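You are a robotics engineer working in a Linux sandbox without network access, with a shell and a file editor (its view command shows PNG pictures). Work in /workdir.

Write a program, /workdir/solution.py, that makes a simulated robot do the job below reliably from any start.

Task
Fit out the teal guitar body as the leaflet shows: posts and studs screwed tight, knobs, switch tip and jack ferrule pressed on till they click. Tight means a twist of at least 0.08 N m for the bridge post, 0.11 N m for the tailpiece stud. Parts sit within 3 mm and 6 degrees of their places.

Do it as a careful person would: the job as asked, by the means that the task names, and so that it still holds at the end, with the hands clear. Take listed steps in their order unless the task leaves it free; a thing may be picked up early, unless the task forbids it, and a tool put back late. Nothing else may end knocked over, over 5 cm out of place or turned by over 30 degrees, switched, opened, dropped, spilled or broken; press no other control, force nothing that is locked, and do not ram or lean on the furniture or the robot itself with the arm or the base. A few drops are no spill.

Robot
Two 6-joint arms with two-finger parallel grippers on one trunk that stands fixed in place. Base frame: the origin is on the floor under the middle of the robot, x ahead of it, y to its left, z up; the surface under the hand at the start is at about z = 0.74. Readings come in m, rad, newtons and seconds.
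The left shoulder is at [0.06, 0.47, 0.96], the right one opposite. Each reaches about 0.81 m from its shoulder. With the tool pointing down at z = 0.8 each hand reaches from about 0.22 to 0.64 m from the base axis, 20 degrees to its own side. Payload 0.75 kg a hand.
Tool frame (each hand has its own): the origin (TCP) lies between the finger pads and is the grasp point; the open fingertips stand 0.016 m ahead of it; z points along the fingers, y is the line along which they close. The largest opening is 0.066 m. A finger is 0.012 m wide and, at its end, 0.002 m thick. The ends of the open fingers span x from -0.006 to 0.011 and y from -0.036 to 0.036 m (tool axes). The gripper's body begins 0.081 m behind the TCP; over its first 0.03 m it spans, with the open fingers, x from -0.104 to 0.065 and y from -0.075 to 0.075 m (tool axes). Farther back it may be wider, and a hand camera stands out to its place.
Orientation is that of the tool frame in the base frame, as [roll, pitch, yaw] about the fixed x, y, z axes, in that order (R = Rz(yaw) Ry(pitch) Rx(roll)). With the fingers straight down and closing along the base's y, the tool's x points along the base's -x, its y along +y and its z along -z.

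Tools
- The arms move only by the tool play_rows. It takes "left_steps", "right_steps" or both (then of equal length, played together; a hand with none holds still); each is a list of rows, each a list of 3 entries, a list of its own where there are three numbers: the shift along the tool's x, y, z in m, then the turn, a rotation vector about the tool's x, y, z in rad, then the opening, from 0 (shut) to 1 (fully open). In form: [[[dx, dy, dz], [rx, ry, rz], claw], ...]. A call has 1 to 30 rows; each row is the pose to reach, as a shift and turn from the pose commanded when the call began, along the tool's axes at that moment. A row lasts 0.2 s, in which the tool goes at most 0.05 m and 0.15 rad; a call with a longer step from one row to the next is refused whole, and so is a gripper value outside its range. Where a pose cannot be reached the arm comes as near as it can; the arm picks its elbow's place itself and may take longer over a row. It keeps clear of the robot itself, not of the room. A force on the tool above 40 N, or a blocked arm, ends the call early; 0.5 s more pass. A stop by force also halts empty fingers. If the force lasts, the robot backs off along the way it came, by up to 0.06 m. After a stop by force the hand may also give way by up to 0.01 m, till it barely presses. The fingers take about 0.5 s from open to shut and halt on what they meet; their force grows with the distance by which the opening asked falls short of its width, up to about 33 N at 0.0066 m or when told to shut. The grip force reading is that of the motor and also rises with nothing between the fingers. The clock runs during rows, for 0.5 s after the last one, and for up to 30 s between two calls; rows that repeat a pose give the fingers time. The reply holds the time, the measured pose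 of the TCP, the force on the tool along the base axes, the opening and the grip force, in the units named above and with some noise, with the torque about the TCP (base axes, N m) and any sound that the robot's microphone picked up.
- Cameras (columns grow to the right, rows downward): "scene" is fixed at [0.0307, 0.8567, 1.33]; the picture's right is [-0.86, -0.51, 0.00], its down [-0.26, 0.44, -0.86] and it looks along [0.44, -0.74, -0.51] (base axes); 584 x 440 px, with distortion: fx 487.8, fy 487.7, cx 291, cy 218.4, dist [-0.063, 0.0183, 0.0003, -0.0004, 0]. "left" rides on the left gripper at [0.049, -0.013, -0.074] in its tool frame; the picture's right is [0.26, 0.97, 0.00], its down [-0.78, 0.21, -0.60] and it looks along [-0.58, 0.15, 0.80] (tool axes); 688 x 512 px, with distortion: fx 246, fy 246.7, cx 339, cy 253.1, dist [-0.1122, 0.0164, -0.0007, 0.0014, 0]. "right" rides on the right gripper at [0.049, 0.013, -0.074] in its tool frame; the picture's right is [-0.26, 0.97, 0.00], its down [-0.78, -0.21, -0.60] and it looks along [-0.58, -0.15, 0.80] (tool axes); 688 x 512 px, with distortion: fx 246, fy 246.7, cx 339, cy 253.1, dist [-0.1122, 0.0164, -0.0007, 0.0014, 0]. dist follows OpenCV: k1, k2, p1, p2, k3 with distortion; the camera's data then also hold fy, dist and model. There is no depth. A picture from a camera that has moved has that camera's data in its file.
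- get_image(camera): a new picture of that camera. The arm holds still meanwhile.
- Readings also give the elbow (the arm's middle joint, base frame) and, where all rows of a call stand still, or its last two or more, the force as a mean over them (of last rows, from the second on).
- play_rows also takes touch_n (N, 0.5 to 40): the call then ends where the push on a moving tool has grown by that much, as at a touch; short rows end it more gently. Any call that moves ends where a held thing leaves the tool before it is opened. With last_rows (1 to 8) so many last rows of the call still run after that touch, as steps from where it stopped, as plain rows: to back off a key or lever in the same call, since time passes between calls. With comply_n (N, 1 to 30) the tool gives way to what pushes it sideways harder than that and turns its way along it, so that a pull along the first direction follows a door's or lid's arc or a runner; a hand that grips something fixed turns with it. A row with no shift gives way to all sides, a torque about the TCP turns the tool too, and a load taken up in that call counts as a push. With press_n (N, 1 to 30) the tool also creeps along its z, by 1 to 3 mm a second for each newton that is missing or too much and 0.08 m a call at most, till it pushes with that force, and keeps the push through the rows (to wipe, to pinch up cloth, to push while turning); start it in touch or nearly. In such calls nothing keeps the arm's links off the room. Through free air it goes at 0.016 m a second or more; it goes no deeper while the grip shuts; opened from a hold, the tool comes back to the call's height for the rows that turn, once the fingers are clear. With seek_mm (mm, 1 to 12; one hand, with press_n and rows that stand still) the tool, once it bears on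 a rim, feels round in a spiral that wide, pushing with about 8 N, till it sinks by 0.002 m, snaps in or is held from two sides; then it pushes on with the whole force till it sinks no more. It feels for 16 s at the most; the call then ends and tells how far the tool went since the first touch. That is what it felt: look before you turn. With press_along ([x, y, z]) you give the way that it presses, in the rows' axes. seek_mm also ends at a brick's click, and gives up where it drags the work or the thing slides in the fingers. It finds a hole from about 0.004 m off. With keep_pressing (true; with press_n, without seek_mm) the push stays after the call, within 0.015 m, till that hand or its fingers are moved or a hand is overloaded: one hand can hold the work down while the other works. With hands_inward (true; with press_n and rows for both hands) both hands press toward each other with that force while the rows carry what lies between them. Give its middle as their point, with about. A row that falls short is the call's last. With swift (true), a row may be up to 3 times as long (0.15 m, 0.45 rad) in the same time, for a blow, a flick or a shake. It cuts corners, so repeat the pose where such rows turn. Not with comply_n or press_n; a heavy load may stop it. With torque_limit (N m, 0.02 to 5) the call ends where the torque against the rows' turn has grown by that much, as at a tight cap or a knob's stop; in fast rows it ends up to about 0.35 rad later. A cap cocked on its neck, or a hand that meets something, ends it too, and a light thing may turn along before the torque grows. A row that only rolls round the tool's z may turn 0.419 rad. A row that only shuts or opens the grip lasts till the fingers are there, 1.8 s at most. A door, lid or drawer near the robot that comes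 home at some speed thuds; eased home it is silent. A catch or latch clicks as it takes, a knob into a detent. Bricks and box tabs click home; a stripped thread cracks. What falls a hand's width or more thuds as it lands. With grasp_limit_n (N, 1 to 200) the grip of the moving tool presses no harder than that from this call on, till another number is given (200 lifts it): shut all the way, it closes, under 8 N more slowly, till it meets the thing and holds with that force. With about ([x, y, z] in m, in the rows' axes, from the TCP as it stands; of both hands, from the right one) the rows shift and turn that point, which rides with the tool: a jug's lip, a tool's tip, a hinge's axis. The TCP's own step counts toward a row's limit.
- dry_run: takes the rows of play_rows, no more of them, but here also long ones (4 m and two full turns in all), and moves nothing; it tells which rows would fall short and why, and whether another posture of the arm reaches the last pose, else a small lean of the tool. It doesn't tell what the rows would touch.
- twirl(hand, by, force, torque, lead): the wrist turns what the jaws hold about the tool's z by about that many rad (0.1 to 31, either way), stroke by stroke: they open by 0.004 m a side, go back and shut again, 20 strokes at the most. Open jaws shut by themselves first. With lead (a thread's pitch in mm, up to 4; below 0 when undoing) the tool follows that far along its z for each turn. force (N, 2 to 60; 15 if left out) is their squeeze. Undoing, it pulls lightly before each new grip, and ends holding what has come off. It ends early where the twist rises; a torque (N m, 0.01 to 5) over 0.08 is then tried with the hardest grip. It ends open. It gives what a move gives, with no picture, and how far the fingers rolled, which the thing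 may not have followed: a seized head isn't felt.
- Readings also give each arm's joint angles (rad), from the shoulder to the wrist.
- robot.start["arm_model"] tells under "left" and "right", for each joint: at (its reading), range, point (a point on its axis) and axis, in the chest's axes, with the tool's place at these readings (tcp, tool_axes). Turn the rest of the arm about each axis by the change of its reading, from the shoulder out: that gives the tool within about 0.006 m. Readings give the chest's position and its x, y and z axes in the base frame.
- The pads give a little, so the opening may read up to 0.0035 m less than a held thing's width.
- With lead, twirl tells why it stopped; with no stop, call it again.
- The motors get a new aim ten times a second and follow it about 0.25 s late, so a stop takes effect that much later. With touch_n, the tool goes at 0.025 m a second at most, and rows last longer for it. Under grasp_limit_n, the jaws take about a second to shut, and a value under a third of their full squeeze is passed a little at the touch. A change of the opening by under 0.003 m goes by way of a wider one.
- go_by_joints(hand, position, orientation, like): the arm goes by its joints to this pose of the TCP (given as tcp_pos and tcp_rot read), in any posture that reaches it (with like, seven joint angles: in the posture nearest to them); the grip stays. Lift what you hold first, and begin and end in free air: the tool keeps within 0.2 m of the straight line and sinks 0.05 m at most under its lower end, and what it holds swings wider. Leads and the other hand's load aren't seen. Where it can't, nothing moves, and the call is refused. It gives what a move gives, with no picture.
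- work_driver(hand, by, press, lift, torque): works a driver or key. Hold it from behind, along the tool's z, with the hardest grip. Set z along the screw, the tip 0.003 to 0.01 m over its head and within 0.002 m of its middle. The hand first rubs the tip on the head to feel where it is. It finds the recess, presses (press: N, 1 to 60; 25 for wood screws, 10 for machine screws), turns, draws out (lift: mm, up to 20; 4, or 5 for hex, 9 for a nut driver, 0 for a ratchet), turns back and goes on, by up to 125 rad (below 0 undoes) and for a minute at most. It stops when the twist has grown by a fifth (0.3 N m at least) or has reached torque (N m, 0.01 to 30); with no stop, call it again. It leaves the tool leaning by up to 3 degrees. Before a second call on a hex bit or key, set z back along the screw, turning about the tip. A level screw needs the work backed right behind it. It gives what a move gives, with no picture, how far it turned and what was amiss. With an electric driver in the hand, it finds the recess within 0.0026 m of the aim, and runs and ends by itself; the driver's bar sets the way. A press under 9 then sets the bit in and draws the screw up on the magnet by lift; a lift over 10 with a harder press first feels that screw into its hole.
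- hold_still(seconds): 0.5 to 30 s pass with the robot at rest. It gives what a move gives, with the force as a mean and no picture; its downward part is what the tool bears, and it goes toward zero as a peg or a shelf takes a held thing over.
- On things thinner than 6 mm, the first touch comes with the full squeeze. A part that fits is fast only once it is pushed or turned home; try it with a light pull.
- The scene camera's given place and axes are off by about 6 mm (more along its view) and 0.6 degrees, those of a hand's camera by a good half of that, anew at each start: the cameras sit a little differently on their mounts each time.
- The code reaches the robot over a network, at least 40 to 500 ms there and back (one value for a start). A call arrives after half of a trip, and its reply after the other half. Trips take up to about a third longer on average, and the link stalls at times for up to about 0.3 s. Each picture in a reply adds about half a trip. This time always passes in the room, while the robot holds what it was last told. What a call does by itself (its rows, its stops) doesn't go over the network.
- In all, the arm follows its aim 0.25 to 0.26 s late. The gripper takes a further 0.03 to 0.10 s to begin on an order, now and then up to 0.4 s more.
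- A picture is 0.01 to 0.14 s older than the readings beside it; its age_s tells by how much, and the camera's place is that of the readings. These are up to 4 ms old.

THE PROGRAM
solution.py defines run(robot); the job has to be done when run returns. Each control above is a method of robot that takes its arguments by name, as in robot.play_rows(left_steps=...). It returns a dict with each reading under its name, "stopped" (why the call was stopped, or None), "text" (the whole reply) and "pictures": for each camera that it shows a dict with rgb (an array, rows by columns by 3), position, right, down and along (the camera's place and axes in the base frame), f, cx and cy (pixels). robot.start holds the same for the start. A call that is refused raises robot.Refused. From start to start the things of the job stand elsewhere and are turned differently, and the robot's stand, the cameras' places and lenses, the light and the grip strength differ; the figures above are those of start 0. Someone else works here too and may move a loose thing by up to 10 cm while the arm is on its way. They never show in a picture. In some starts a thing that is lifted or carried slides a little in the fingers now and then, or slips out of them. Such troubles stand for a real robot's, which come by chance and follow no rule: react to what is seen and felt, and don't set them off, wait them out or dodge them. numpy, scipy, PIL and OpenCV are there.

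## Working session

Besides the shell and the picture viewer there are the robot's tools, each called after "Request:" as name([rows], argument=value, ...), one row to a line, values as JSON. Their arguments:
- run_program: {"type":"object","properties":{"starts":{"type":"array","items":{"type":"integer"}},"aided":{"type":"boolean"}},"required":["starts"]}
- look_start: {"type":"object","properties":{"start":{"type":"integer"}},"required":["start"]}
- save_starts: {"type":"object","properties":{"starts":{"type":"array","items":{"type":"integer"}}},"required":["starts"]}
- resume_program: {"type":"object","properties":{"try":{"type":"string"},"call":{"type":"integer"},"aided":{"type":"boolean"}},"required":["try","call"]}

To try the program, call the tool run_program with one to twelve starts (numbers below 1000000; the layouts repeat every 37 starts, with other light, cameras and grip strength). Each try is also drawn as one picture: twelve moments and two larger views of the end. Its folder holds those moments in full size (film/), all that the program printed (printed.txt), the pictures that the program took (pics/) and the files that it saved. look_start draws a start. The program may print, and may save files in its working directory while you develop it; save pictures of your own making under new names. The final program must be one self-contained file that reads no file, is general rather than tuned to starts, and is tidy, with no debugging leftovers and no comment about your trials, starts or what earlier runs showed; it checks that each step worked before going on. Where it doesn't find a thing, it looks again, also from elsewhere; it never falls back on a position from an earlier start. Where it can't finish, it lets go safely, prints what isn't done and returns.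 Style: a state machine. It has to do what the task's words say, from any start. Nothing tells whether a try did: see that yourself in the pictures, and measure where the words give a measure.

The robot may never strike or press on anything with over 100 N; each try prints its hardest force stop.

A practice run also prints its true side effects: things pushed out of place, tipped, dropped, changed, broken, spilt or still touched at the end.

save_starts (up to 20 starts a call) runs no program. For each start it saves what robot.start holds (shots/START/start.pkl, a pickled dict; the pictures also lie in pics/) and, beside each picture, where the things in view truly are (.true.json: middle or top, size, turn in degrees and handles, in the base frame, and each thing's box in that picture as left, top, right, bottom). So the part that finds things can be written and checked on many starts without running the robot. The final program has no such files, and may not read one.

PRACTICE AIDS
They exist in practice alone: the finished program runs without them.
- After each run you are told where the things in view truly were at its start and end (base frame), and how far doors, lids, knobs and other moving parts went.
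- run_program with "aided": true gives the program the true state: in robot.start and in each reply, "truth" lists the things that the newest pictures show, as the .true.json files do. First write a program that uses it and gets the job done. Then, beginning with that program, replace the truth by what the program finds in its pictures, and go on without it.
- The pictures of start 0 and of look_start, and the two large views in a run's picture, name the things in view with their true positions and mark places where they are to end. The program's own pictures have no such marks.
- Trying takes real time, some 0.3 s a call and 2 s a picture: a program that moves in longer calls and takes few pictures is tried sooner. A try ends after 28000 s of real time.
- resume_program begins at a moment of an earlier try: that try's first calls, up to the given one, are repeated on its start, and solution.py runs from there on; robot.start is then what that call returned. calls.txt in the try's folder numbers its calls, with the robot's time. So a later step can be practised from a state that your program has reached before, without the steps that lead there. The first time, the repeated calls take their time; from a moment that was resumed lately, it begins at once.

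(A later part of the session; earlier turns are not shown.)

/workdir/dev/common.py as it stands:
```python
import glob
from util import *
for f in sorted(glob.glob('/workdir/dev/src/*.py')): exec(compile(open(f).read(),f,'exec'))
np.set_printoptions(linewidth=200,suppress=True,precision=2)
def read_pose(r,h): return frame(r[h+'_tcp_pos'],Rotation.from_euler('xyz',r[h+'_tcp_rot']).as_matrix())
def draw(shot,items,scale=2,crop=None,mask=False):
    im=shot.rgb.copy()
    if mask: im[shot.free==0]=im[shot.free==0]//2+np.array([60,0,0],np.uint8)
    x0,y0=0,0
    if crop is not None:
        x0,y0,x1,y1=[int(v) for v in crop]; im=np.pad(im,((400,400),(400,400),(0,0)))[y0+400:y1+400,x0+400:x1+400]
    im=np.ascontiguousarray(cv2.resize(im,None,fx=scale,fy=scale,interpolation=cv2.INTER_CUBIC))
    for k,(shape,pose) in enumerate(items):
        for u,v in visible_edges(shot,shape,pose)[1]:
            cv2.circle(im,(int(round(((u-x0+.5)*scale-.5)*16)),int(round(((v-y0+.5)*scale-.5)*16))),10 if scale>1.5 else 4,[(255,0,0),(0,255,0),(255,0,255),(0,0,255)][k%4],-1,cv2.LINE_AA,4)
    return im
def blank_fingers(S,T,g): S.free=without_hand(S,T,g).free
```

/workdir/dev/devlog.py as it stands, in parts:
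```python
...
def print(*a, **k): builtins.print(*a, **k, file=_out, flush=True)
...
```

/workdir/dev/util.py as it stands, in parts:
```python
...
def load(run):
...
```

```bash
cd /workdir/dev && cat src/b_vis.py; cat o.sh v.py jl.py
```

```text
# ---------------------------------------------------------------- pictures and edges

# A picture's channels are brightness, red against green, and yellow against blue. An edge may name
# the change of colour that is met on crossing it to its left (into a counter-clockwise loop).
CHANNELS = np.array([[1 / 3, 1 / 3, 1 / 3], [1, -1, 0], [0.5, 0.5, -1]], np.float32)
ANY, DARKER, BRIGHTER = np.zeros(3), np.array([-1.0, 0, 0]), np.array([1.0, 0, 0])
TEALER = np.array([-0.3, -0.8, -0.52])


class Shot:
    """A picture with its lens, the place of its camera and the pixels that the fingers leave free."""

    def __init__(self, picture):
        self.rgb = np.ascontiguousarray(picture["rgb"], np.uint8)
        self.image = self.rgb.astype(np.float32) @ CHANNELS.T
        self.focal = np.array([picture["f"], picture.get("fy", picture["f"])], float)
        self.centre = np.array([picture["cx"], picture["cy"]], float)
        self.lens = np.array(picture.get("dist", np.zeros(5)), float)
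        self.free = np.pad(np.ones(np.subtract(self.rgb.shape[:2], 6), np.uint8), 3)
        self.camera = np.eye(4)

    def without(self, clouds, border=3):
        """A copy in which the pixels behind some convex clouds of points count as hidden."""
        shot = copy(self)
        shot.free = self.free.copy()
        for points in clouds:
            hull = cv2.convexHull(np.clip(self.project(points), -3000, 3000).round().astype(np.int32))
            cv2.fillConvexPoly(shot.free, hull, 0)
            cv2.polylines(shot.free, [hull], True, 0, 2 * border)
        return shot

    def pixels(self, local):
        """Projects points that are given in the camera's frame."""
        depth = np.maximum(local[..., 2], MM)
        x, y = local[..., 0] / depth, local[..., 1] / depth
        r = np.minimum(x * x + y * y, 6)
        k1, k2, p1, p2, k3 = self.lens
        gain = 1 + r * (k1 + r * (k2 + r * k3))
        u, v = np.clip(x, -3, 3), np.clip(y, -3, 3)
        return np.stack([x * gain + 2 * p1 * u * v + p2 * (r + 2 * u * u),
                         y * gain + p1 * (r + 2 * v * v) + 2 * p2 * u * v], -1) * self.focal + self.centre

    def project(self, points):
        return self.pixels((points - self.camera[:3, 3]) @ self.camera[:3, :3])

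    def rays(self, pixels):
        matrix = np.array([[self.focal[0], 0, self.centre[0]], [0, self.focal[1], self.centre[1]], [0, 0, 1]])
        flat = cv2.undistortPointsIter(np.array(pixels, float).reshape(-1, 1, 2), matrix, self.lens,
                                       None, None, (3, 30, 1e-6)).reshape(-1, 2)
        return np.c_[flat, np.ones(len(flat))] @ self.camera[:3, :3].T

    def on_level(self, pixels, height):
        rays = self.rays(pixels)
        return self.camera[:3, 3] + rays * ((height - self.camera[2, 3]) / np.minimum(rays[:, 2:], -1e-3))

    def shows(self, pixels):
        return sample(self.free, pixels, cv2.INTER_NEAREST) > 0

    def contour(self, points, tangents):
        """Pixels of edge points, their unit normals, and the length in pixels that each stands for."""
        pixels = self.project(points)
        along = (self.project(points + 0.1 * tangents) - pixels) * 10
        length = norm(along, axis=-1) + 1e-9
        return pixels, np.stack([along[..., 1], -along[..., 0]], -1) / length[..., None], length

    def find_edges(self, pixels, normals, changes, reach):
        """For each pixel the offset along its normal to the likeliest edge, and that edge's strength."""
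        offsets = np.arange(-reach - 2, reach + 2.01, 0.5)
        across = pixels[:, None] + normals[:, None] * offsets[:, None]
        along = np.c_[-normals[:, 1], normals[:, 0]][:, None]
        profile = sum(sample(self.image, across + k * along, cv2.INTER_CUBIC) for k in (-1, 0, 1)) / 3
        slope = 2 * gaussian_filter1d(profile, 1.2, axis=1, order=1)
        signed = np.maximum((slope * changes[:, None]).sum(2), 0)
        strength = np.where(changes.any(1)[:, None], signed, norm(slope, axis=2))
        before, here, after = strength[:, :-2], strength[:, 1:-1], strength[:, 2:]
        offsets = offsets[1:-1]
        nearness = np.exp(-0.8 * (offsets / reach) ** 2) * (abs(offsets) <= reach)
        score = np.sqrt(here) * (here >= before) * (here > after) * nearness
        best = np.arange(len(pixels)), score.argmax(1)
        a, b, c = before[best], here[best], after[best]
        fraction = np.clip(0.5 * (a - c) / (a - 2 * b + c - 1e-6), -0.5, 0.5)
        return offsets[best[1]] + 0.5 * fraction, b * (score[best] > 0)


def sample(image, pixels, method=cv2.INTER_LINEAR):
    """The image's values at an array of pixel positions."""
    flat = np.clip(pixels.reshape(-1, 2), -9, 2000).astype(np.float32)
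    padded = np.pad(flat, ((0, 256 - len(flat) % 256), (0, 0))).reshape(-1, 256, 2)
    values = cv2.remap(image, padded, None, method, borderMode=cv2.BORDER_REPLICATE)
    return values.reshape(-1, *image.shape[2:])[:len(flat)].reshape(*pixels.shape[:-1], *image.shape[2:])


class Shape:
    """A rigid thing as edges and upright solids.

    A row of the edge table holds a point, its tangent (as long as the spacing), a colour change and a weight.
    """

    RAY_STEPS = np.array([0.8, 1.6, 2.6, 4, 5.5, 7, 9, 11, 13.5, 16, 19, 23, 28, 34, 42]) * MM

    def __init__(self, spacing=1.5):
        self.spacing, self.lowest = spacing, -np.inf
        self.table = np.zeros((0, 10))
        self.cones, self.boxes = [], []
        self.corners = np.zeros((0, 3))

    @staticmethod
    def rows(points, tangents, weight, change=ANY):
        count = len(points)
        return np.c_[points * MM, np.broadcast_to(tangents * MM, (count, 3)),
                     np.tile(change, (count, 1)), np.full(count, float(weight))][:count * (weight > 0)]

    def line_rows(self, start, end, weight, change=ANY):
        start, end = np.array(start, float), np.array(end, float)
        count = max(2, round(norm(end - start) / self.spacing))
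        shares = (np.arange(count)[:, None] + 0.8) / (count + 0.6)
        return self.rows(start + shares * (end - start), (end - start) / count, weight, change)

    def line(self, start, end, weight=1.0, change=ANY):
        self.table = np.r_[self.table, self.line_rows(start, end, weight, change)]
        return self

    def loop(self, corners, z, weight=1.0, change=ANY):
        for start, end in zip(corners, np.roll(corners, -1, 0)):
            self.line((*start, z), (*end, z), weight, change)
        return self

    def circle(self, radius, z, at=(0, 0), weight=1.0, change=ANY):
        count = max(12, round(2 * np.pi * radius / min(self.spacing, 2)))
        angles = np.arange(count) * 2 * np.pi / count
        ring = radius * np.c_[np.cos(angles), np.sin(angles), 0 * angles]
        tangents = np.cross(UP, ring) * 2 * np.pi / count
        self.table = np.r_[self.table, self.rows(ring + (*at, z), tangents, weight, change)]
        self.corners = np.r_[self.corners, (ring + (*at, z)) * MM]
        return self

    def cone(self, radii, heights, at=(0, 0), weights=(1, 1, 1)):
        """The weights are those of the lower rim, the sides and the upper rim."""
        radii = np.broadcast_to(radii, 2)
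        self.cones.append((*at, *radii, *heights, weights[1]))
        return self.circle(radii[0], heights[0], at, weights[0]).circle(radii[1], heights[1], at, weights[2])

    def box(self, size, heights, at=(0, 0), weights=(1, 1, 1)):
        corners = rectangle(size, at)
        self.boxes.append((*at, size[0] / 2, size[1] / 2, *heights))
        for corner in corners:
            self.line((*corner, heights[0]), (*corner, heights[1]), weights[1])
            self.corners = np.r_[self.corners, np.array([(*corner, z) for z in heights]) * MM]
        return self.loop(corners, heights[0], weights[0]).loop(corners, heights[1], weights[2])

    def above(self, z):
        """A copy without the edges below a height."""
        shape = copy(self)
        shape.lowest = z * MM
        return shape

    def solids(self, pose):
        """The corners of each convex piece."""
        ring = np.array([(np.cos(angle), np.sin(angle), 0) for angle in np.arange(12) * np.pi / 6])
        for cx, cy, r0, r1, z0, z1, _ in self.cones:
            yield apply(pose, np.r_[r0 * ring + (cx, cy, z0), r1 * ring + (cx, cy, z1)] * MM)
        for cx, cy, hx, hy, z0, z1 in self.boxes:
            yield apply(pose, np.array(list(product((cx - hx, cx + hx), (cy - hy, cy + hy), (z0, z1)))) * MM)

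    def holds(self, points, margin=-0.15):
        """Whether points lie in the solid, grown by a margin in mm."""
        x, y, z = np.moveaxis(points / MM, -1, 0)
        inside = np.zeros(x.shape, bool)
        for cx, cy, r0, r1, z0, z1, _ in self.cones:
            radius = r0 + (r1 - r0) * (z - z0) / (z1 - z0) + margin
            inside |= (z > z0 - margin) & (z < z1 + margin) & (np.hypot(x - cx, y - cy) < radius)
        for cx, cy, hx, hy, z0, z1 in self.boxes:
            inside |= ((z > z0 - margin) & (z < z1 + margin)
                       & (abs(x - cx) < hx + margin) & (abs(y - cy) < hy + margin))
        return inside

    def hides(self, points, eye, margin=-0.15):
        towards = (eye - points) / norm(eye - points, axis=1, keepdims=True)
        return self.holds(points[:, None] + towards[:, None] * self.RAY_STEPS[:, None], margin).any(1)

    def outlines(self, eye):
        """The sides of the cones as they appear from the eye."""
        rows = []
        for cx, cy, r0, r1, z0, z1, weight in self.cones:
            ex, ey, ez = eye / MM - (cx, cy, z0)
            cosine = (r0 + (r1 - r0) * ez / (z1 - z0)) / (np.hypot(ex, ey) + 1e-6)
            for side in (-1, 1) if abs(cosine) < 1 and weight else ():
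                angle = np.arctan2(ey, ex) + side * np.arccos(cosine)
                c, s = np.cos(angle), np.sin(angle)
                rows.append(self.line_rows((cx + r0 * c, cy + r0 * s, z0), (cx + r1 * c, cy + r1 * s, z1), weight))
        return rows

    def edges(self, eye):
        table = np.concatenate([self.table] + self.outlines(eye))
        return table[~self.hides(table[:, :3], eye) & (table[:, 2] > self.lowest)]


def rectangle(size, at=(0, 0)):
    return np.array([[1, 1], [-1, 1], [-1, -1], [1, -1]]) * np.divide(size, 2) + at


@dataclass
class Fit:
    pose: np.ndarray
    support: float = 0.0        # the share of the model's visible edges that the picture confirms
    length: float = 0.0         # the length of those visible edges in pixels
    information: np.ndarray = field(default_factory=lambda: np.zeros((6, 6)))


def visible_edges(shot, shape, pose):
    """Points, pixels, normals, colour changes and weights of the edges that the shot should show."""
    table = shape.edges(apply(inverse(pose), shot.camera[:3, 3]))
    points = apply(pose, table[:, :3])
    pixels, normals, length = shot.contour(points, table[:, 3:6] @ pose[:3, :3].T)
    keep = shot.shows(pixels)
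    weights = table[:, 9] * np.minimum(length, 6) / 4
    return points[keep], pixels[keep], normals[keep], table[keep, 6:9], weights[keep]


def fit_shape(shots, shape, pose, prior, reaches=(5, 3, 2, 1.5), pivot=None):
    """Moves the shape onto the edges in the shots. The prior is the information about its first pose."""
    pivot = pose[:3, 3] if pivot is None else pivot
    twist, result = np.zeros(6), Fit(pose)
    for reach in reaches:
        now, rows = twisted(pose, twist, pivot), []
        for shot in shots:
            points, pixels, normals, changes, weights = visible_edges(shot, shape, now)
            if weights.sum() > 0.5:
                offsets, strength = shot.find_edges(pixels, normals, changes, reach)
                moved = shot.project(points[:, None] + np.eye(3) * 1e-5) - pixels[:, None]
                slope = (moved * normals[:, None]).sum(2) / 1e-5
                rows.append(np.c_[slope, np.cross(points - pivot - twist[:3], slope), offsets, weights, strength])
        if not rows:
            return Fit(pose)
        rows = np.concatenate(rows)
        slopes, offsets, weights = rows[:, :6], rows[:, 6], rows[:, 7]
        clear = rows[:, 8] ** 3 / (rows[:, 8] ** 3 + 5 ** 3)
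        step, spread = np.zeros(6), 0.3 * reach
        for width in (4 * spread, 2 * spread, spread, spread):
            trust = weights * clear / (1 + ((offsets - slopes @ step) / width) ** 2) ** 1.5
            information = (slopes.T * trust) @ slopes / spread ** 2
            step = np.linalg.solve(information + prior, (slopes.T * trust) @ offsets / spread ** 2 - prior @ twist)
        twist = twist + step
        confirmed = clear * np.exp(-((offsets - slopes @ step) / 0.9) ** 2)
        result = Fit(twisted(pose, twist, pivot), confirmed @ weights / weights.sum(), 4 * weights.sum(), information)
    return result


def search_shape(shots, shape, pose, prior, enough, tries=12, pivot=None):
    """Fits from the given pose and, until the support is enough, from others that the prior allows."""
    best, dice = Fit(pose), np.random.default_rng(0)
    scatter = dice.multivariate_normal(np.zeros(6), np.linalg.inv(prior), tries)
    for twist in np.r_[np.zeros((1, 6)), scatter]:
        fit = fit_shape(shots, shape, twisted(pose, twist, pivot), prior, (6, 4, 2.5, 1.5, 1.5), pivot)
        if fit.support > best.support + 0.02:
            best = fit
        if best.support > enough:
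            break
    return best


def looseness(shifts_mm, turns_deg, axes=np.eye(3)):
    """The information matrix of a pose that is uncertain by so much along and about the axes."""
    both = np.kron(np.eye(2), axes)
    spread = np.r_[np.broadcast_to(shifts_mm, 3) * MM, np.radians(np.broadcast_to(turns_deg, 3))]
    return both @ np.diag(1 / np.maximum(spread, 1e-6) ** 2) @ both.T


# ---------------------------------------------------------------- the fingers

FINGERTIP, FINGER_OFFSET, FULL_GAP = 16 * MM, 3.6 * MM, 66 * MM
# Convex pieces of the finger on the +y side, in mm from its pad's tip line.
FINGER_PIECES = [np.array(piece, float) for piece in (
    [(4.9, -0.2, 16), (-4.9, -0.2, 16), (4.9, 1.9, 16), (-4.9, 1.9, 16), (-29.5, 6.7, -52), (-28, 7, -57),
     (18.5, 4.3, -38), (15.6, 26, -38), (-20, 26, -52)],
    [(x, y, z) for y in (4.5, 25.5) for x, z in ((18.5, -37.5), (22.8, -41), (24.3, -46), (23, -52), (18, -57))],
    [(x, y, z) for x in (-17, 18.5) for y in (6.5, 26) for z in (-55, -72)])]


def finger_shape(gap):
    shape, pad = Shape(spacing=2.5), np.array([FINGER_OFFSET, gap / 2, 0]) / MM
    for start, end in (((4.87, -0.17, 16), (-4.87, -0.17, 16)), ((-4.87, -0.17, 16), (-23.2, 4.96, -34.4)),
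                       ((11.6, 17.1, -18.2), (4.87, 1.9, 16))):
        shape.line(pad + start, pad + end, change=DARKER)
        shape.line((pad + end) * (1, -1, 1), (pad + start) * (1, -1, 1), change=DARKER)
    return shape


def without_hand(shot, tool, gap):
    shares = np.linspace(0, 1, 9)[:, None, None, None]
    pieces = [apply(tool, (piece * MM + (FINGER_OFFSET, gap / 2, 0)) * (1, side, 1))
              for side in (1, -1) for piece in FINGER_PIECES]
    shot = shot.without([(shares * piece[:, None] + (1 - shares) * piece).reshape(-1, 3) for piece in pieces], 2)
    shot.free[int(0.88 * len(shot.free)):] = 0
    return shot


#!/bin/bash
# o.sh run from to
sed -n "$2,$3p" /workdir/runs/$1/out.txt | cut -c1-${4:-330} | sed "s/'centre'/c/; s/'foot_top_z'/z/; s/  */ /g; s/\[ /[/g; s/ \]/]/g"
# usage: v.py run call[,call..] [scale] [cols] [crop half-size around fit]  -> /tmp/a.png with overlays of notes
import sys
from common import *
KINDS = {k.name: k for ks in Bench.SIDES.values() for k in ks}
def shots_of(run):
    L,P=load(run); G=[l for l in L if l['name']=='get_image']; out={}
    for l,p in zip(G,P):
        cam=[n for n in l['notes'] if 'camera' in n]
        out[l['n']]=(l,p,cam[0] if cam else None)
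    return L,out
def shot_at(out,n):
    l,p,c=out[n]; S=Shot(p)
    if c: S.camera=c['camera']; S=without_hand(S,c['T'],c['gap'])
    return S
if __name__=='__main__':
    run=sys.argv[1]; L,out=shots_of(run); sc=float(sys.argv[3]) if len(sys.argv)>3 else 1; cols=int(sys.argv[4]) if len(sys.argv)>4 else 2; half=int(sys.argv[5]) if len(sys.argv)>5 else 0
    plain=len(sys.argv)>6
    ims=[];lab=[]
    for n in sys.argv[2].split(','):
        n=min(out,key=lambda k:abs(k-int(n))); S=shot_at(out,n); l,p,c=out[n]
        items=[(KINDS[x['kind']].shape,x['pose']) for x in l['notes'] if x.get('kind')]
        crop=None
        if half:
            u,v=S.project(apply(items[-1][1],items[-1][0].corners.mean(0))) if items else S.project(apply(c['T'],PAD_END)); crop=(u-half,v-half,u+half,v+half)
        ims.append(draw(S,[] if plain else items,sc,crop)); lab.append('%d %s'%(n,l['tag']))
    sheet(ims,cols=cols,labels=lab)
# usage: jl.py run from to  : joint-level view of calls
import sys
from common import *
def track(run):
    L=pickle.load(open('/workdir/runs/%s/log.pkl'%run,'rb')); cmd={}; out=[]
    import json
    for l in L:
        if l['name']=='get_image': continue
        a=l['args']; r=l['reply']; h=a.get('hand') or ('left' if 'left_steps' in a else 'right')
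        if h not in cmd: cmd[h]=read_pose(l['before'],h)
        if l['name']=='go_by_joints': cmd[h]=frame(a['position'],Rotation.from_euler('xyz',a['orientation']).as_matrix())
        elif l['name']=='play_rows': s=a[h+'_steps'][-1]; cmd[h]=cmd[h]@frame(s[0],rot(s[1]))
        if r['stopped']: cmd[h]=read_pose(r,h)
        out.append((l,h,cmd[h].copy(),read_pose(r,h)))
    return out
def linkage_of(out,h):
    from scipy.optimize import least_squares
    P=[(T,np.array(l['reply'][h+'_elbow'])) for l,hh,c,T in out if hh==h][:60]
    def f(s):
        k=Linkage(s); return np.concatenate([k.chain(k.joints(T))[1][2]-e for T,e in P])
    return Linkage(least_squares(f,[.06,.47 if h=='left' else -.47,.96]).x)
if __name__=='__main__':
    out=track(sys.argv[1]); K={}
    np.set_printoptions(precision=1)
    for l,h,c,T in out:
        if int(sys.argv[2])<=l['n']<=int(sys.argv[3]):
            k=K.setdefault(h,None) or linkage_of(out,h); K[h]=k
            q=k.joints(T); qc=k.joints(c); q0=k.joints(read_pose(l['before'],h)); r=l['reply']
            w=np.r_[r[h+'_contact_force'],r[h+'_wrist_torque']]; tau=-k.jacobian(q).T@w
            print(l['n'],l['tag'][:4],h[0],len(l['args'].get(h+'_steps',[])),'t%.1f'%r['time'],'dq',(q-q0)*1e3,'cmd-q',(qc-q)*1e3,'tau/K',tau/Arm.STIFFNESS*1e3,'z %.1f'%(T[2,3]*1e3),'cz %.1f'%(c[2,3]*1e3))
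```

```bash
cd /workdir/dev && grep -n "REACH_SCREW" ../runs/015_start5/out.txt; wc -l ../runs/015_start*/out.txt; n=$(grep -n "REACH_SCREW" ../runs/015_start5/out.txt | head -1 | cut -d: -f1); ./o.sh 015_start5 $n 400 200
```

```text
148: REACH_SCREW #123 t176
218: REACH_SCREW #185 t306
  228 ../runs/015_start3/out.txt
  280 ../runs/015_start5/out.txt
  508 total
 REACH_SCREW #123 t176
 travel#124 [0.4 -0.5 -2.] gap 28.3
 cal#125 [0.2 0. -0.4]
 RUN_DOWN #125 t183
 sink[3.] [1.3 -0.7 6.3 -0.1] F [1 -1 2]
 sink[-2.] [1. -0.5 -0.4 -0.1] F [3 -1 3]
 sink[-5.3] [-0.1 0. -6. -0.] F [1 0 3]
 settled#128 True
 sink[-6. -3.] [-1. 0.8 -7. -0.2] F [-3 3 0]
 roll#130 5.40 True [-0.4 0. -6.6] tip [-0.3 -0.1 -0.6] lvl -6.0 gap 19.0 lag 6.6 T 0.03 Fz 2 yaw -12 tilt 0 foot 777
 roll#131 -5.39 True [-0.4 -0.2 -7.6] tip [-0.3 -0.2 -0.6] lvl -7.1 gap 27.8 lag -9.6 T -0.01 Fz 0 yaw -12 tilt 0 foot 777
 RUN_DOWN #131 t199
 roll#132 5.40 True [-0.6 0.2 -8.8] tip [-0.5 0.1 -1.7] lvl -7.1 gap 18.7 lag 3.0 T 0.03 Fz 0 yaw 39 tilt 0 foot 776
 roll#133 -5.39 True [-1.1 0.3 -9.1] tip [-1.1 0.2 -0.9] lvl -8.1 gap 27.6 lag -5.9 T 0.01 Fz 0 yaw 39 tilt 0 foot 776
 RUN_DOWN #133 t209
 roll#134 5.40 True [-1.7 0.8 -9.8] tip [-1.5 0.7 -1.6] lvl -8.1 gap 18.7 lag 1.6 T 0.01 Fz 1 yaw 94 tilt 0 foot 775
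 roll#135 -5.39 True [-1.4 0.5 -9.7] tip [-1.3 0.5 -0.5] lvl -9.2 gap 27.6 lag -9.5 T -0.01 Fz 0 yaw 94 tilt 0 foot 775
 RUN_DOWN #135 t218
 roll#136 5.40 True [-1.5 0.7 -10.] tip [-1.4 0.7 -0.8] lvl -9.2 gap 18.7 lag -0.1 T 0.02 Fz -1 yaw 153 tilt 0 foot 774
 roll#137 -5.39 True [-0.4 0.2 -9.4] tip [-0.4 0.2 0.8] lvl -10.3 gap 27.6 lag -5.6 T -0.02 Fz 0 yaw 153 tilt 0 foot 774
 RUN_DOWN #137 t228
 !#138 play_rows: stopped in row 15 (left hand): the torque grew by the amount asked;M
 roll#139 5.40 False [-0.4 0.7 -7.3] tip [-0.2 0.7 3.] lvl -10.3 gap 18.7 lag 6.8 T 0.02 Fz -2 yaw -54 tilt 0 foot 773
 roll#140 -4.91 True [0.1 -0.6 -7.2] tip [0.2 -0.6 3.8] lvl -11.0 gap 27.8 lag 0.8 T 0.04 Fz -3 yaw -54 tilt 0 foot 773
 TIGHTEN #140 t237
 sink[-10.3] [0.1 -1.1 -6.9 0.1] F [4 -2 0]
 sink[-10.3] [0.8 -1.4 -7.4 0.2] F [6 -6 0]
 sink[-10.3] [-0.7 0.5 -11.1 0.] F [8 -6 1]
 settled#143 True
 sink[-11. -3.] [-0.1 0.2 -8.5 0.] F [-7 5 -1]
 roll#145 0.03 True [0.5 -0.7 -8.] tip [0.5 -0.6 3.] lvl -11.0 gap 27.8 lag 4.1 T -0.01 Fz -1 yaw -54 tilt 0 foot 773
 roll#146 0.03 True [0.6 -0.8 -7.8] tip [0.6 -0.7 3.2] lvl -11.0 gap 27.8 lag 10.1 T 0.03 Fz 0 yaw -54 tilt 0 foot 773
 roll#147 0.03 True [0.8 -0.8 -7.6] tip [0.7 -0.7 3.4] lvl -11.0 gap 27.8 lag 8.1 T 0.06 Fz 0 yaw -54 tilt 0 foot 773
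 roll#148 0.01 True [0.3 -1.4 -7.6] tip [0.3 -1.3 3.4] lvl -11.0 gap 18.5 lag 2.1 T 0.01 Fz 0 yaw -54 tilt 0 foot 773
 roll#149 0.01 True [0.4 -1.4 -7.6] tip [0.3 -1.4 3.4] lvl -11.0 gap 18.5 lag 5.1 T -0.01 Fz 1 yaw -54 tilt 0 foot 773
 roll#150 0.01 True [0.3 -1.5 -7.6] tip [0.3 -1.4 3.4] lvl -11.0 gap 18.5 lag 4.1 T 0.00 Fz 0 yaw -54 tilt 0 foot 773
 roll#151 0.01 True [0.3 -1.6 -7.5] tip [0.3 -1.6 3.5] lvl -11.0 gap 18.5 lag 3.1 T 0.00 Fz -1 yaw -54 tilt 0 foot 773
 roll#152 0.01 True [0.3 -1.6 -7.4] tip [0.2 -1.6 3.6] lvl -11.0 gap 18.5 lag 5.1 T 0.02 Fz 0 yaw -54 tilt 0 foot 773
 roll#153 0.01 True [0.3 -1.6 -7.4] tip [0.2 -1.5 3.6] lvl -11.0 gap 18.5 lag 7.1 T 0.02 Fz 0 yaw -54 tilt 0 foot 773
 roll#154 0.03 True [0.3 -1.7 -7.3] tip [0.2 -1.7 3.7] lvl -11.0 gap 18.5 lag 11.1 T 0.03 Fz 0 yaw -54 tilt 0 foot 773
 roll#155 0.03 True [0.4 -1.9 -7.4] tip [0.3 -1.9 3.6] lvl -11.0 gap 18.5 lag 10.1 T 0.07 Fz 1 yaw -54 tilt 0 foot 773
 roll#156 0.03 True [0.2 -2. -7.3] tip [0.2 -2. 3.7] lvl -11.0 gap 18.2 lag 10.1 T 0.02 Fz 0 yaw -54 tilt 0 foot 773
 roll#157 0.03 True [0.2 -2.4 -7.2] tip [0.2 -2.4 3.8] lvl -11.0 gap 18.5 lag 8.1 T 0.01 Fz 0 yaw -54 tilt 0 foot 773
 !#158 play_rows: stopped in row 4 (left hand): the held thing left the tool;M
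 roll#159 0.03 False [0.7 -2.8 -6.5] tip [0.6 -2.8 4.5] lvl -11.0 gap 2.9 lag 4.4 T -0.02 Fz 0 yaw -54 tilt 0 foot 773
 roll#160 0.03 True [0.7 -3.1 -6.5] tip [0.6 -3.1 4.5] lvl -11.0 gap 2.6 lag 4.4 T 0.01 Fz 0 yaw -54 tilt 0 foot 773
 roll#161 0.06 True [0.1 -3.5 -6.6] tip [-0. -3.5 4.4] lvl -11.0 gap 2.4 lag 3.5 T 0.01 Fz 0 yaw -54 tilt 0 foot 773
 roll#162 0.06 True [-0.2 -3.6 -6.5] tip [-0.3 -3.6 4.5] lvl -11.0 gap 2.4 lag 1.5 T 0.04 Fz 0 yaw -54 tilt 0 foot 773
 roll#163 0.06 True [-0.4 -3.8 -6.6] tip [-0.5 -3.8 4.4] lvl -11.0 gap 2.4 lag -0.5 T -0.04 Fz 0 yaw -54 tilt 0 foot 773
 roll#164 0.03 True [-0.3 -3.8 -6.5] tip [-0.5 -3.8 4.5] lvl -11.0 gap 1.9 lag 0.5 T 0.00 Fz 1 yaw -54 tilt 0 foot 773
 roll#165 0.03 True [-0.4 -3.9 -6.5] tip [-0.6 -3.9 4.5] lvl -11.0 gap 2.2 lag 2.5 T 0.04 Fz 0 yaw -54 tilt 0 foot 773
 roll#166 0.03 True [-0.7 -3.9 -6.4] tip [-0.8 -3.9 4.6] lvl -11.0 gap 2.2 lag 8.5 T 0.06 Fz 0 yaw -54 tilt 0 foot 773
 roll#167 0.03 True [-0.8 -3.9 -6.5] tip [-0.9 -3.8 4.5] lvl -11.0 gap 2.2 lag -0.5 T 0.07 Fz -1 yaw -54 tilt 0 foot 773
 roll#168 0.03 True [-0.9 -4. -6.5] tip [-1. -4. 4.5] lvl -11.0 gap 2.2 lag 1.5 T 0.09 Fz 0 yaw -54 tilt 0 foot 773
 roll#169 0.06 True [-1.2 -4. -6.5] tip [-1.3 -3.9 4.5] lvl -11.0 gap 2.2 lag 5.5 T 0.07 Fz 0 yaw -54 tilt 0 foot 773
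 roll#170 0.06 True [-1.5 -4. -6.5] tip [-1.6 -3.9 4.5] lvl -11.0 gap 1.9 lag 2.5 T 0.03 Fz 1 yaw -54 tilt 0 foot 773
 roll#171 0.06 True [-1.8 -4.1 -6.5] tip [-1.8 -4. 4.5] lvl -11.0 gap 1.9 lag 5.4 T 0.05 Fz 1 yaw -54 tilt 0 foot 773
 roll#172 -0.01 True [-1.8 -4.1 -6.6] tip [-1.8 -4. 4.4] lvl -11.0 gap 1.9 lag -9.6 T -0.03 Fz 0 yaw -54 tilt 0 foot 773
 roll#173 -0.01 True [-1.8 -4.2 -6.6] tip [-1.8 -4.2 4.4] lvl -11.0 gap 1.7 lag -12.6 T -0.05 Fz 0 yaw -54 tilt 0 foot 773
 roll#174 -0.01 True [-1.8 -4.2 -6.6] tip [-1.8 -4.2 4.4] lvl -11.0 gap 1.7 lag -15.6 T -0.06 Fz 0 yaw -54 tilt 0 foot 773
 roll#175 -0.01 True [-1.8 -4.3 -6.6] tip [-1.8 -4.3 4.4] lvl -11.0 gap 1.4 lag -16.6 T -0.05 Fz 0 yaw -54 tilt 0 foot 773
 roll#176 -0.01 True [-1.8 -4.3 -6.6] tip [-1.8 -4.3 4.4] lvl -11.0 gap 1.4 lag -17.6 T -0.10 Fz 0 yaw -54 tilt 0 foot 773
 roll#177 -0.01 True [-1.6 -4.5 -6.6] tip [-1.7 -4.4 4.4] lvl -11.0 gap 1.4 lag -14.6 T -0.04 Fz 1 yaw -54 tilt 0 foot 773
 roll#178 -0.01 True [-1.6 -4.6 -6.5] tip [-1.7 -4.5 4.5] lvl -11.0 gap 1.4 lag -13.6 T 0.00 Fz 0 yaw -54 tilt 0 foot 773
 roll#179 -0.01 True [-1.7 -4.6 -6.4] tip [-1.7 -4.5 4.6] lvl -11.0 gap 1.7 lag -16.6 T -0.06 Fz 0 yaw -54 tilt 0 foot 773
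 roll#180 -0.05 True [-1.4 -4.5 -6.3] tip [-1.5 -4.4 4.7] lvl -11.0 gap 1.2 lag -11.6 T -0.04 Fz 0 yaw -54 tilt 0 foot 773
 roll#181 -0.05 True [-1.3 -4.6 -6.2] tip [-1.4 -4.5 4.8] lvl -11.0 gap 1.2 lag -8.6 T -0.01 Fz 0 yaw -54 tilt 0 foot 773
 roll#182 -0.05 True [-1.1 -4.7 -6.2] tip [-1.2 -4.6 4.8] lvl -11.0 gap 1.0 lag -11.6 T 0.02 Fz 0 yaw -54 tilt 0 foot 773
 roll#183 -0.05 True [-0.5 -5.1 -6.1] tip [-0.6 -5. 4.9] lvl -11.0 gap 1.0 lag -4.6 T 0.03 Fz 0 yaw -54 tilt 0 foot 773
STEP 1 bridge post #185 t306
 REACH_SCREW #185 t306
 travel#186 [-4.9 3.9 -13.2] gap 27.8
 cal#187 [0.2 -0.4 -0.]
 RUN_DOWN #187 t308
 sink[3.] [4.5 -3.7 16.2 0.1] F [2 -1 2]
 sink[-2.] [1.8 -1. 3.7 0.] F [-3 3 2]
 sink[-5.3] [1.2 -0.7 -0.2 0.] F [0 0 2]
 sink[-5.3] [0.3 -0.5 -1.2 0.] F [1 -2 3]
 sink[-5.3] [-0.5 0.6 -2.3 0.] F [3 -3 2]
 sink[-5.3] [-0.6 0.6 -2.4 0.] F [-1 0 2]
 sink[-5.3] [-1.2 0.8 -3.7 0.] F [-5 5 1]
 settled#194 False
 sink[-6. -3.] [-1.3 0.5 -3.9 -0.1] F [-4 3 1]
 roll#196 5.40 True [0.6 0. -3.9] tip [0.6 0. 2.1] lvl -6.0 gap 18.7 lag 13.2 T 0.03 Fz 0 yaw -147 tilt 0 foot 777
 roll#197 -5.39 True [0.4 -1. -3.6] tip [0.4 -0.9 3.5] lvl -7.1 gap 27.6 lag -6.7 T -0.03 Fz 1 yaw -147 tilt 0 foot 777
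 RUN_DOWN #197 t326
 sink[-6.4] [0.6 -0.9 -3.6 -0.1] F [-3 2 2]
 sink[-6.4] [0.5 -0.9 -3.7 -0.3] F [2 0 2]
 sink[-6.4] [0.6 -0.5 -3.9 0.2] F [2 -2 2]
 sink[-6.4] [0.4 -0.2 -4.2 -0.2] F [-1 0 1]
 sink[-6.4] [0.2 -0.1 -4.3 -0.2] F [-1 1 0]
 settled#202 False
 sink[-7.1 -3.] [-1.3 0.7 -4.6 0.3] F [3 -2 0]
 !#204 play_rows: stopped in row 15 (left hand): the held thing left the tool;M
 roll#205 5.40 False [0.4 0.7 -3.] tip [0.6 0.8 4.] lvl -7.1 gap 3.4 lag 4.2 T 0.01 Fz 2 yaw -15 tilt 0 foot 776
 roll#206 -4.38 True [-0. 0.7 -4.4] tip [0. 0.7 3.6] lvl -7.9 gap 28.3 lag -2.6 T -0.04 Fz 1 yaw -15 tilt 0 foot 776
 TIGHTEN #206 t340
 sink[-7.2] [-0.3 0.2 -4.6 0.3] F [-1 0 2]
 sink[-7.2] [-0.4 0.3 -4.7 0.3] F [0 0 2]
 sink[-7.2] [-0.4 0.5 -5.7 0.3] F [0 1 3]
 sink[-7.2] [0.1 0.1 -6.4 -0.1] F [0 -1 1]
 sink[-7.2] [-0.1 -0.1 -6.5 -0.1] F [-1 1 2]
 settled#211 True
 sink[-7.9 -3.] [-0.3 -0.2 -6.5 -0.1] F [0 0 0]
Traceback (most recent call last):
 File "solution.py", line 1945, in run
 else: job = Job(LOG); job.run()
 ~~~~~~~^^
 File "solution.py", line 1583, in run
 state = getattr(self, state.name.lower())()
 File "solution.py", line 1898, in g
 r = f(self)
 File "solution.py", line 1965, in tighten
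 a.roll(.6, 0, .02, grasp_limit_n=25, torque_limit=T); a.roll(-.05, s.opening, grasp_limit_n=200)
 ~~~~~~^^^^^^^^^^^^^^^^^^^^^^^^^^^^^^^^^^^^^^^^^^^^^^
 File "solution.py", line 1889, in g
 r = f(self, *a, **k); after(self, r, *a, **k); return r
 File "solution.py", line 1058, in roll
 if not self.call("play_rows", **{f"{self.name}_steps": rows}, **options)["stopped"]:
 ~~~~~~~~~^^^^^^^^^^^^^^^^^^^^^^^^^^^^^^^^^^^^^^^^^^^^^^^^^^^^^^^^
 File "solution.py", line 973, in call
 reply = getattr(self.robot, control)(**arguments)
 File "solution.py", line 1862, in f
 t = time.time(); r = getattr(s.r, n)(**k)
 ~~~~~~~~~~~~~~~^^^^^
Refused: the rows must be a list of 1 to 30 entries

calls 212 pics 33 sim 345 wall 313 cpu 31 left [1, 2, 3, 4, 5]
```

```bash
cd /workdir/dev && python3 jl.py 015_start5 123 150
```

```text
124 REAC l 30 t183.1 dq [   88.6   248.   -465.5     3.7   273.3 -2795.4] cmd-q [  0.5  -6.9  -3.2  -2.3 -10.8  -3.1] tau/K [ 0.4  0.5 -2.4  0.4 -7.9 -0.1] z 833.7 cz 838.4
126 RUN_ l 4 t184.8 dq [  0.6  20.3   7.8  -1.7 -34.   -1.2] cmd-q [  0.   -9.1   5.6  -1.1 -11.8  -1.3] tau/K [0.3 4.8 3.5 0.3 1.  0.2] z 820.0 cz 823.4
127 RUN_ l 2 t185.8 dq [ -0.5   4.4  14.7   1.  -21.7  -0.9] cmd-q [ 0.5 -4.3 -3.8 -2.9  0.3 -1.4] tau/K [-1.1  6.1  5.1 -0.8  3.2  0.5] z 813.3 cz 816.8
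128 RUN_ l 2 t186.8 dq [ 0.3  7.6  4.7 -2.  -7.  -0.3] cmd-q [ 0.2 -6.1 -5.7 -1.6  2.2 -2. ] tau/K [-0.7  6.1  3.9 -1.1  1.2 -0.5] z 807.7 cz 812.7
129 RUN_ l 2 t187.8 dq [-0.4  1.   1.4  1.4  2.6  2.2] cmd-q [  0.6 -12.3  -9.8  -2.7  -1.4  -4.5] tau/K [-0.6 -1.9 -4.5 -0.5 -9.3 -0. ] z 806.8 cz 816.4
130 RUN_ l 15 t194.8 dq [  -0.7    2.4   -6.1    0.6    2.2 5386.6] cmd-q [  1.3 -14.7  -3.7  -3.3  -3.5   8.8] tau/K [0.5 5.9 5.3 0.3 5.1 0.9] z 807.2 cz 816.4
131 RUN_ l 15 t198.6 dq [    0.5    -0.1     4.     -1.9    -6.1 -5369.4] cmd-q [  0.7 -14.6  -7.7  -1.4   2.5  -8.4] tau/K [-0.4  1.   1.9 -0.6  3.3 -0.2] z 806.1 cz 816.4
132 RUN_ l 15 t205.0 dq [   0.     1.1    1.7    0.6   -1.6 5387.3] cmd-q [  0.7 -15.7  -9.4  -1.9   4.2   4.3] tau/K [-0.6  2.3  5.1 -0.4  8.8  0.8] z 805.0 cz 816.4
133 RUN_ l 15 t208.6 dq [    0.     -0.3     1.7    -1.2     0.1 -5378.1] cmd-q [  0.7 -15.4 -11.1  -0.7   4.1  -4.9] tau/K [-1.1  3.4  5.4 -0.8  8.3  0.3] z 804.7 cz 816.4
134 RUN_ l 15 t214.2 dq [  -0.5    1.6   -0.6    1.4    2.9 5391.7] cmd-q [  1.2 -17.  -10.5  -2.1   1.2   3.5] tau/K [1.  3.2 3.2 0.6 3.2 0.3] z 804.0 cz 816.4
135 RUN_ l 15 t218.0 dq [    0.7     0.4    -1.1    -1.9    -0.4 -5379.3] cmd-q [  0.5 -17.3  -9.3  -0.2   1.6  -8.9] tau/K [ 0.2  0.1 -0.   0.3  0.2 -0.3] z 804.1 cz 816.4
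136 RUN_ l 15 t224.2 dq [   0.3    1.5   -1.8   -0.5    2.5 5391. ] cmd-q [  0.1 -18.8  -7.5   0.3  -0.9   0.1] tau/K [ -0.5  -5.9  -9.3  -0.7 -13.9   0.7] z 803.8 cz 816.4
137 RUN_ l 15 t228.0 dq [    1.     -1.2     0.6    -1.3    -5.1 -5384.2] cmd-q [ -0.9 -17.6  -8.    1.6   4.2  -6.8] tau/K [-0.9  2.9  3.6 -0.7  4.8 -0.6] z 804.3 cz 816.4
138 RUN_ l 15 t233.0 dq [  -0.6    1.2   -1.9    3.3    2.4 4920.9] cmd-q [0. 0. 0. 0. 0. 0.] tau/K [ 0.8  2.2  4.   0.7  7.2 -0.9] z 804.2 cz 804.2
139 RUN_ l 1 t233.9 dq [  0.4  -0.9  -6.2  -0.7  10.  -13.3] cmd-q [ -0.6 -17.9   0.1  -1.   -8.2   6.5] tau/K [-0.2 -2.8  2.  -0.2  7.8  0.6] z 806.5 cz 816.4
140 RUN_ l 13 t237.3 dq [   -1.2    -1.5     2.8    -0.2    -8.2 -4902.6] cmd-q [  0.6 -16.4  -2.7  -0.8  -0.    1.6] tau/K [-0.3 -2.5  5.3  0.2 16.   1.1] z 806.5 cz 816.4
141 TIGH l 3 t238.5 dq [ -0.4  -0.1  -0.9  -0.9  -0.1 -56.1] cmd-q [ 0.9 -4.4  4.2  0.1 -9.2  1. ] tau/K [-0.6  0.7  3.1 -0.5  5.6 -0.6] z 806.8 cz 808.0
142 TIGH l 1 t239.3 dq [ 0.8 -1.1  3.8 -1.3 -7.7  1.2] cmd-q [ 0.1 -0.7  1.2  4.  -2.4  0.8] tau/K [ 0.6  4.2  8.3  0.6 13.6  0.3] z 806.3 cz 806.3
143 TIGH l 1 t240.2 dq [-0.8  1.4 10.2  4.6 -4.9 -0.2] cmd-q [ 0.8  0.2 -8.5  1.6  4.6  2.2] tau/K [-0.1  6.5 10.5  0.3 15.8  0.5] z 802.6 cz 804.9
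144 TIGH l 2 t241.2 dq [ 0.2 -0.8 -7.6 -0.   8.3  0.3] cmd-q [ 0.6 -4.4 -3.6  1.8 -7.   2.2] tau/K [  0.6  -6.6  -9.7   1.  -13.8   0.8] z 805.2 cz 808.7
145 TIGH l 5 t242.8 dq [ 0.7 -1.3  0.6 -3.  -4.5 29.6] cmd-q [-0.1 -3.2 -4.2  4.9 -2.6  2.7] tau/K [-0.4 -2.5 -1.2 -0.2  0.2 -0.3] z 805.7 cz 808.7
146 TIGH l 5 t244.4 dq [-0.2  0.3 -1.2  0.5  0.9 23.7] cmd-q [ 0.1 -3.5 -3.   4.4 -3.4  9. ] tau/K [-0.2 -1.4 -0.4  0.1  0.6  0.8] z 805.9 cz 808.7
147 TIGH l 5 t246.0 dq [-0.1 -0.1 -0.6  0.6  0.5 31.7] cmd-q [ 0.2 -3.4 -2.4  3.8 -3.9  7.3] tau/K [-0.4 -0.6 -0.1 -0.2  0.5  1.7] z 806.1 cz 808.7
148 TIGH l 5 t248.2 dq [-0.8  1.1 -2.1 -1.4  2.  20.6] cmd-q [ 1.  -4.5 -0.3  5.1 -5.9  1.7] tau/K [0.9 1.7 3.3 0.7 5.  0.3] z 806.1 cz 808.7
149 TIGH l 5 t249.8 dq [-0.  -2.1  4.   0.  -4.2 12. ] cmd-q [ 1.  -2.4 -4.3  5.1 -1.7  4.7] tau/K [ 1.1  4.3  5.3  0.9  6.5 -0.3] z 806.1 cz 808.7
150 TIGH l 5 t251.4 dq [-0.4  1.  -1.9  0.9  1.7 15.3] cmd-q [ 1.5 -3.4 -2.3  4.2 -3.4  4.4] tau/K [ 0.7 -1.4 -0.1  0.6  1.3 -0. ] z 806.1 cz 808.7
```

```bash
cd /workdir/dev && python3 jl.py 015_start5 156 162; python3 jl.py 015_start5 182 196; python3 - <<'E'
import pickle
L=pickle.load(open('/workdir/runs/015_start5/log.pkl','rb'))
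for n in (138,158): print(L[n-1]['reply']['text'][:1500]); print()
E
```

```text
156 TIGH l 5 t261.0 dq [-0.6 -1.9  3.4  0.6 -3.  29.2] cmd-q [ 2.3 -0.3 -7.4  4.5  2.3 11.2] tau/K [0.6 3.  4.6 0.4 6.3 0.6] z 806.4 cz 808.7
157 TIGH l 5 t262.6 dq [-0.7  0.8 -2.   0.5  1.  31.1] cmd-q [ 3.1 -1.1 -5.4  4.   1.2 10.1] tau/K [1.3 0.6 3.  0.9 5.4 0.3] z 806.5 cz 808.7
158 TIGH l 5 t263.9 dq [-0.9  1.7 -6.   2.7  5.  32.3] cmd-q [0. 0. 0. 0. 0. 0.] tau/K [-0.2 -2.  -5.1 -0.2 -8.7 -0.8] z 807.3 cz 807.3
159 TIGH l 1 t265.2 dq [ 0.3 -0.9  2.1 -1.4 -2.6  2.7] cmd-q [ 3.6 -1.9 -1.5  2.7 -1.1  7.3] tau/K [ 1.2  6.5 11.1  0.9 17.1 -0.6] z 807.2 cz 808.7
160 TIGH l 5 t266.9 dq [-1.1 -0.6  1.2  1.9 -2.2 28.4] cmd-q [ 4.7 -1.2 -2.7  0.8  1.1  8.9] tau/K [ 0.9  5.9 10.5  0.6 16.6  0.2] z 807.2 cz 808.7
161 TIGH l 5 t268.4 dq [-1.   0.1  0.2 -0.6  0.7 60.1] cmd-q [ 5.7 -1.3 -2.9  1.4  0.4  8.8] tau/K [ 0.6 -1.9 -2.6  1.  -3.   0.3] z 807.1 cz 808.7
162 TIGH l 5 t270.1 dq [-0.5 -0.6  0.9  0.2  0.1 61.4] cmd-q [ 6.3 -0.7 -3.8  1.2  0.3  7.4] tau/K [  0.2  -3.9  -7.5   0.8 -12.    1.1] z 807.2 cz 808.7
182 TIGH l 5 t302.1 dq [ -0.   -0.5   1.    0.3  -2.1 -47.1] cmd-q [ 6.9 -0.1 -3.8  6.  -0.2 -6.3] tau/K [0.6 1.2 2.7 1.  4.4 0.5] z 807.5 cz 808.7
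183 TIGH l 5 t303.7 dq [ -0.    1.7  -3.7   0.3   0.4 -57.1] cmd-q [ 6.9 -1.8 -0.1  5.7 -0.6  0.7] tau/K [ 1.  -3.8 -6.1  1.2 -9.8  0.8] z 807.6 cz 808.7
184 TIGH l 1 t304.7 dq [ 6.   0.  -1.1  2.6  2.7  0.3] cmd-q [ 0.9 -1.9  1.   3.1 -3.3  0.5] tau/K [ 0.4 -0.3  0.2  0.5  1.3 -0.3] z 807.9 cz 808.7
185 TIGH l 5 t306.3 dq [  0.3 -59.3 -20.5  -0.9  58.8   0.9] cmd-q [ -0.2 -15.6 -18.7   0.9   9.4  -1. ] tau/K [ 0.1 -7.  -3.2  0.4  2.6  0.9] z 847.0 cz 861.3
186 REAC l 7 t308.4 dq [ -88.7 -208.8  398.9    1.8 -190.1 -557.3] cmd-q [-0.3 12.2  5.1 -1.7 -3.4  4. ] tau/K [ 0.2  3.8  3.8  0.1  2.1 -0.6] z 844.6 cz 837.1
188 RUN_ l 4 t310.1 dq [ -0.3  18.7  20.1   0.1 -38.8  -0.6] cmd-q [ 0.2 16.6 -2.4 -2.2 -0.   3.5] tau/K [-0.6  4.4  4.4 -0.4  2.6 -0. ] z 829.7 cz 822.0
189 RUN_ l 4 t311.5 dq [ 0.5 22.2  4.7 -0.6 -6.7  2.7] cmd-q [-0.3 14.4 -1.  -2.8 -0.8  3.1] tau/K [-0.5  1.1 -3.2 -0.5 -6.4 -0.5] z 817.3 cz 810.4
190 RUN_ l 2 t312.6 dq [ 0.3  7.1  1.2 -1.6 -4.3  1. ] cmd-q [-0.6 15.6 -0.1 -2.9 -0.5  3.2] tau/K [ 0.2  3.7  2.1 -0.3 -1.4 -1.7] z 813.4 cz 805.6
191 RUN_ l 1 t313.4 dq [-0.6  1.3  1.4 -1.1  0.  -0.1] cmd-q [-0.  14.5 -1.6 -2.9  3.8  4.2] tau/K [ 0.8  5.   4.1  0.3  1.6 -0.8] z 812.4 cz 805.6
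192 RUN_ l 1 t314.1 dq [ 0.2  0.7  3.   0.9  0.4 -0.3] cmd-q [-0.2 13.9 -4.7 -3.1  5.3  4.5] tau/K [ 0.1  5.6  6.5 -0.4  5.2 -1.1] z 811.3 cz 805.6
193 RUN_ l 1 t315.0 dq [-0.1 -0.1  0.5 -0.  -0.4 -0.1] cmd-q [-0.1 13.9 -5.1 -3.5  3.4  5.2] tau/K [ 0.8  1.9 -0.1  0.3 -2.8 -1.7] z 811.2 cz 805.6
194 RUN_ l 1 t315.8 dq [-0.1  1.9  1.  -1.1 -0.2  0.3] cmd-q [ 0.1 11.9 -5.9 -2.5  1.1  5.3] tau/K [ -0.2  -1.3  -7.5  -0.4 -12.8  -0.5] z 810.0 cz 805.6
195 RUN_ l 1 t316.6 dq [-0.6  0.7 -0.7  0.  -0.1  1.4] cmd-q [ 0.6  7.  -7.4 -1.7 -4.8  3.9] tau/K [  0.5  -0.8  -5.1  -0.  -10.5  -1.4] z 809.8 cz 808.2
196 RUN_ l 15 t322.4 dq [   1.3    1.5   -2.5    1.1   -4.5 5390.2] cmd-q [-0.7  5.6 -4.9 -2.8 -0.4 13.7] tau/K [-0.5 -3.5 -5.5 -0.2 -6.8  0.8] z 809.7 cz 808.2
time: 233.0
left_tcp_pos: [0.4999, 0.1314, 0.8042]
left_tcp_rot: [-3.117, 0.014, 0.211]
left_contact_force: [2.3, -2.8, 0.0]
left_wrist_torque: [-0.07, -0.05, -0.03]
left_finger_gap: 0.0187
left_grip_force: 9.7
left_joint angles: [0.658, 0.918, 0.0, 0.96, -0.007, 1.29, -2.271]
left_elbow: [0.2769, 0.3019, 1.0951]
right_tcp_pos: [0.3199, -0.3768, 0.9418]
right_tcp_rot: [3.114, 0.011, -2.931]
right_contact_force: [-0.6, 0.2, 0.1]
right_wrist_torque: [-0.02, 0.03, 0.05]
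right_finger_gap: 0.0295
right_grip_force: 0.2
right_joint angles: [0.325, -0.194, 0.0, 2.194, 0.03, 1.131, 0.099]
right_elbow: [0.06, -0.4698, 1.266]
left joints allow a turn about the tool's z of: [0.698, -5.236]
chest position: [0.0001, -0.0001, 0.9602]
chest axes: [[1.0, 0.0, 0.0], [0.0, 1.0, 0.0], [0.0, 0.0, 1.0]]
stopped in row 15 (left hand): the torque grew by the amount asked; the commanded pose is now the measured one

time: 263.9
left_tcp_pos: [0.5006, 0.1283, 0.8073]
left_tcp_rot: [3.136, 0.016, -1.431]
left_contact_force: [-4.6, 3.9, 0.2]
left_mean force: [-6.18, 4.61, -1.06]
left_wrist_torque: [-0.15, -0.19, -0.03]
left_finger_gap: 0.0029
left_grip_force: 32.7
left_joint angles: [0.663, 0.913, 0.0, 0.96, -0.007, 1.283, 2.374]
left_elbow: [0.276, 0.3021, 1.0961]
right_tcp_pos: [0.32, -0.3768, 0.9418]
right_tcp_rot: [3.114, 0.011, -2.931]
right_contact_force: [-0.8, 1.6, 0.4]
right_mean force: [0.19, -0.25, -0.6]
right_wrist_torque: [-0.01, -0.01, 0.01]
right_finger_gap: 0.0295
right_grip_force: 0.1
right_joint angles: [0.325, -0.195, 0.0, 2.194, 0.03, 1.131, 0.099]
right_elbow: [0.06, -0.4698, 1.266]
left joints allow a turn about the tool's z of: [5.411, -0.698]
chest position: [0.0001, -0.0001, 0.9602]
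chest axes: [[1.0, 0.0, 0.0], [0.0, 1.0, 0.0], [0.0, 0.0, 1.0]]
stopped in row 4 (left hand): the held thing left the tool; the commanded pose is now the measured one
```

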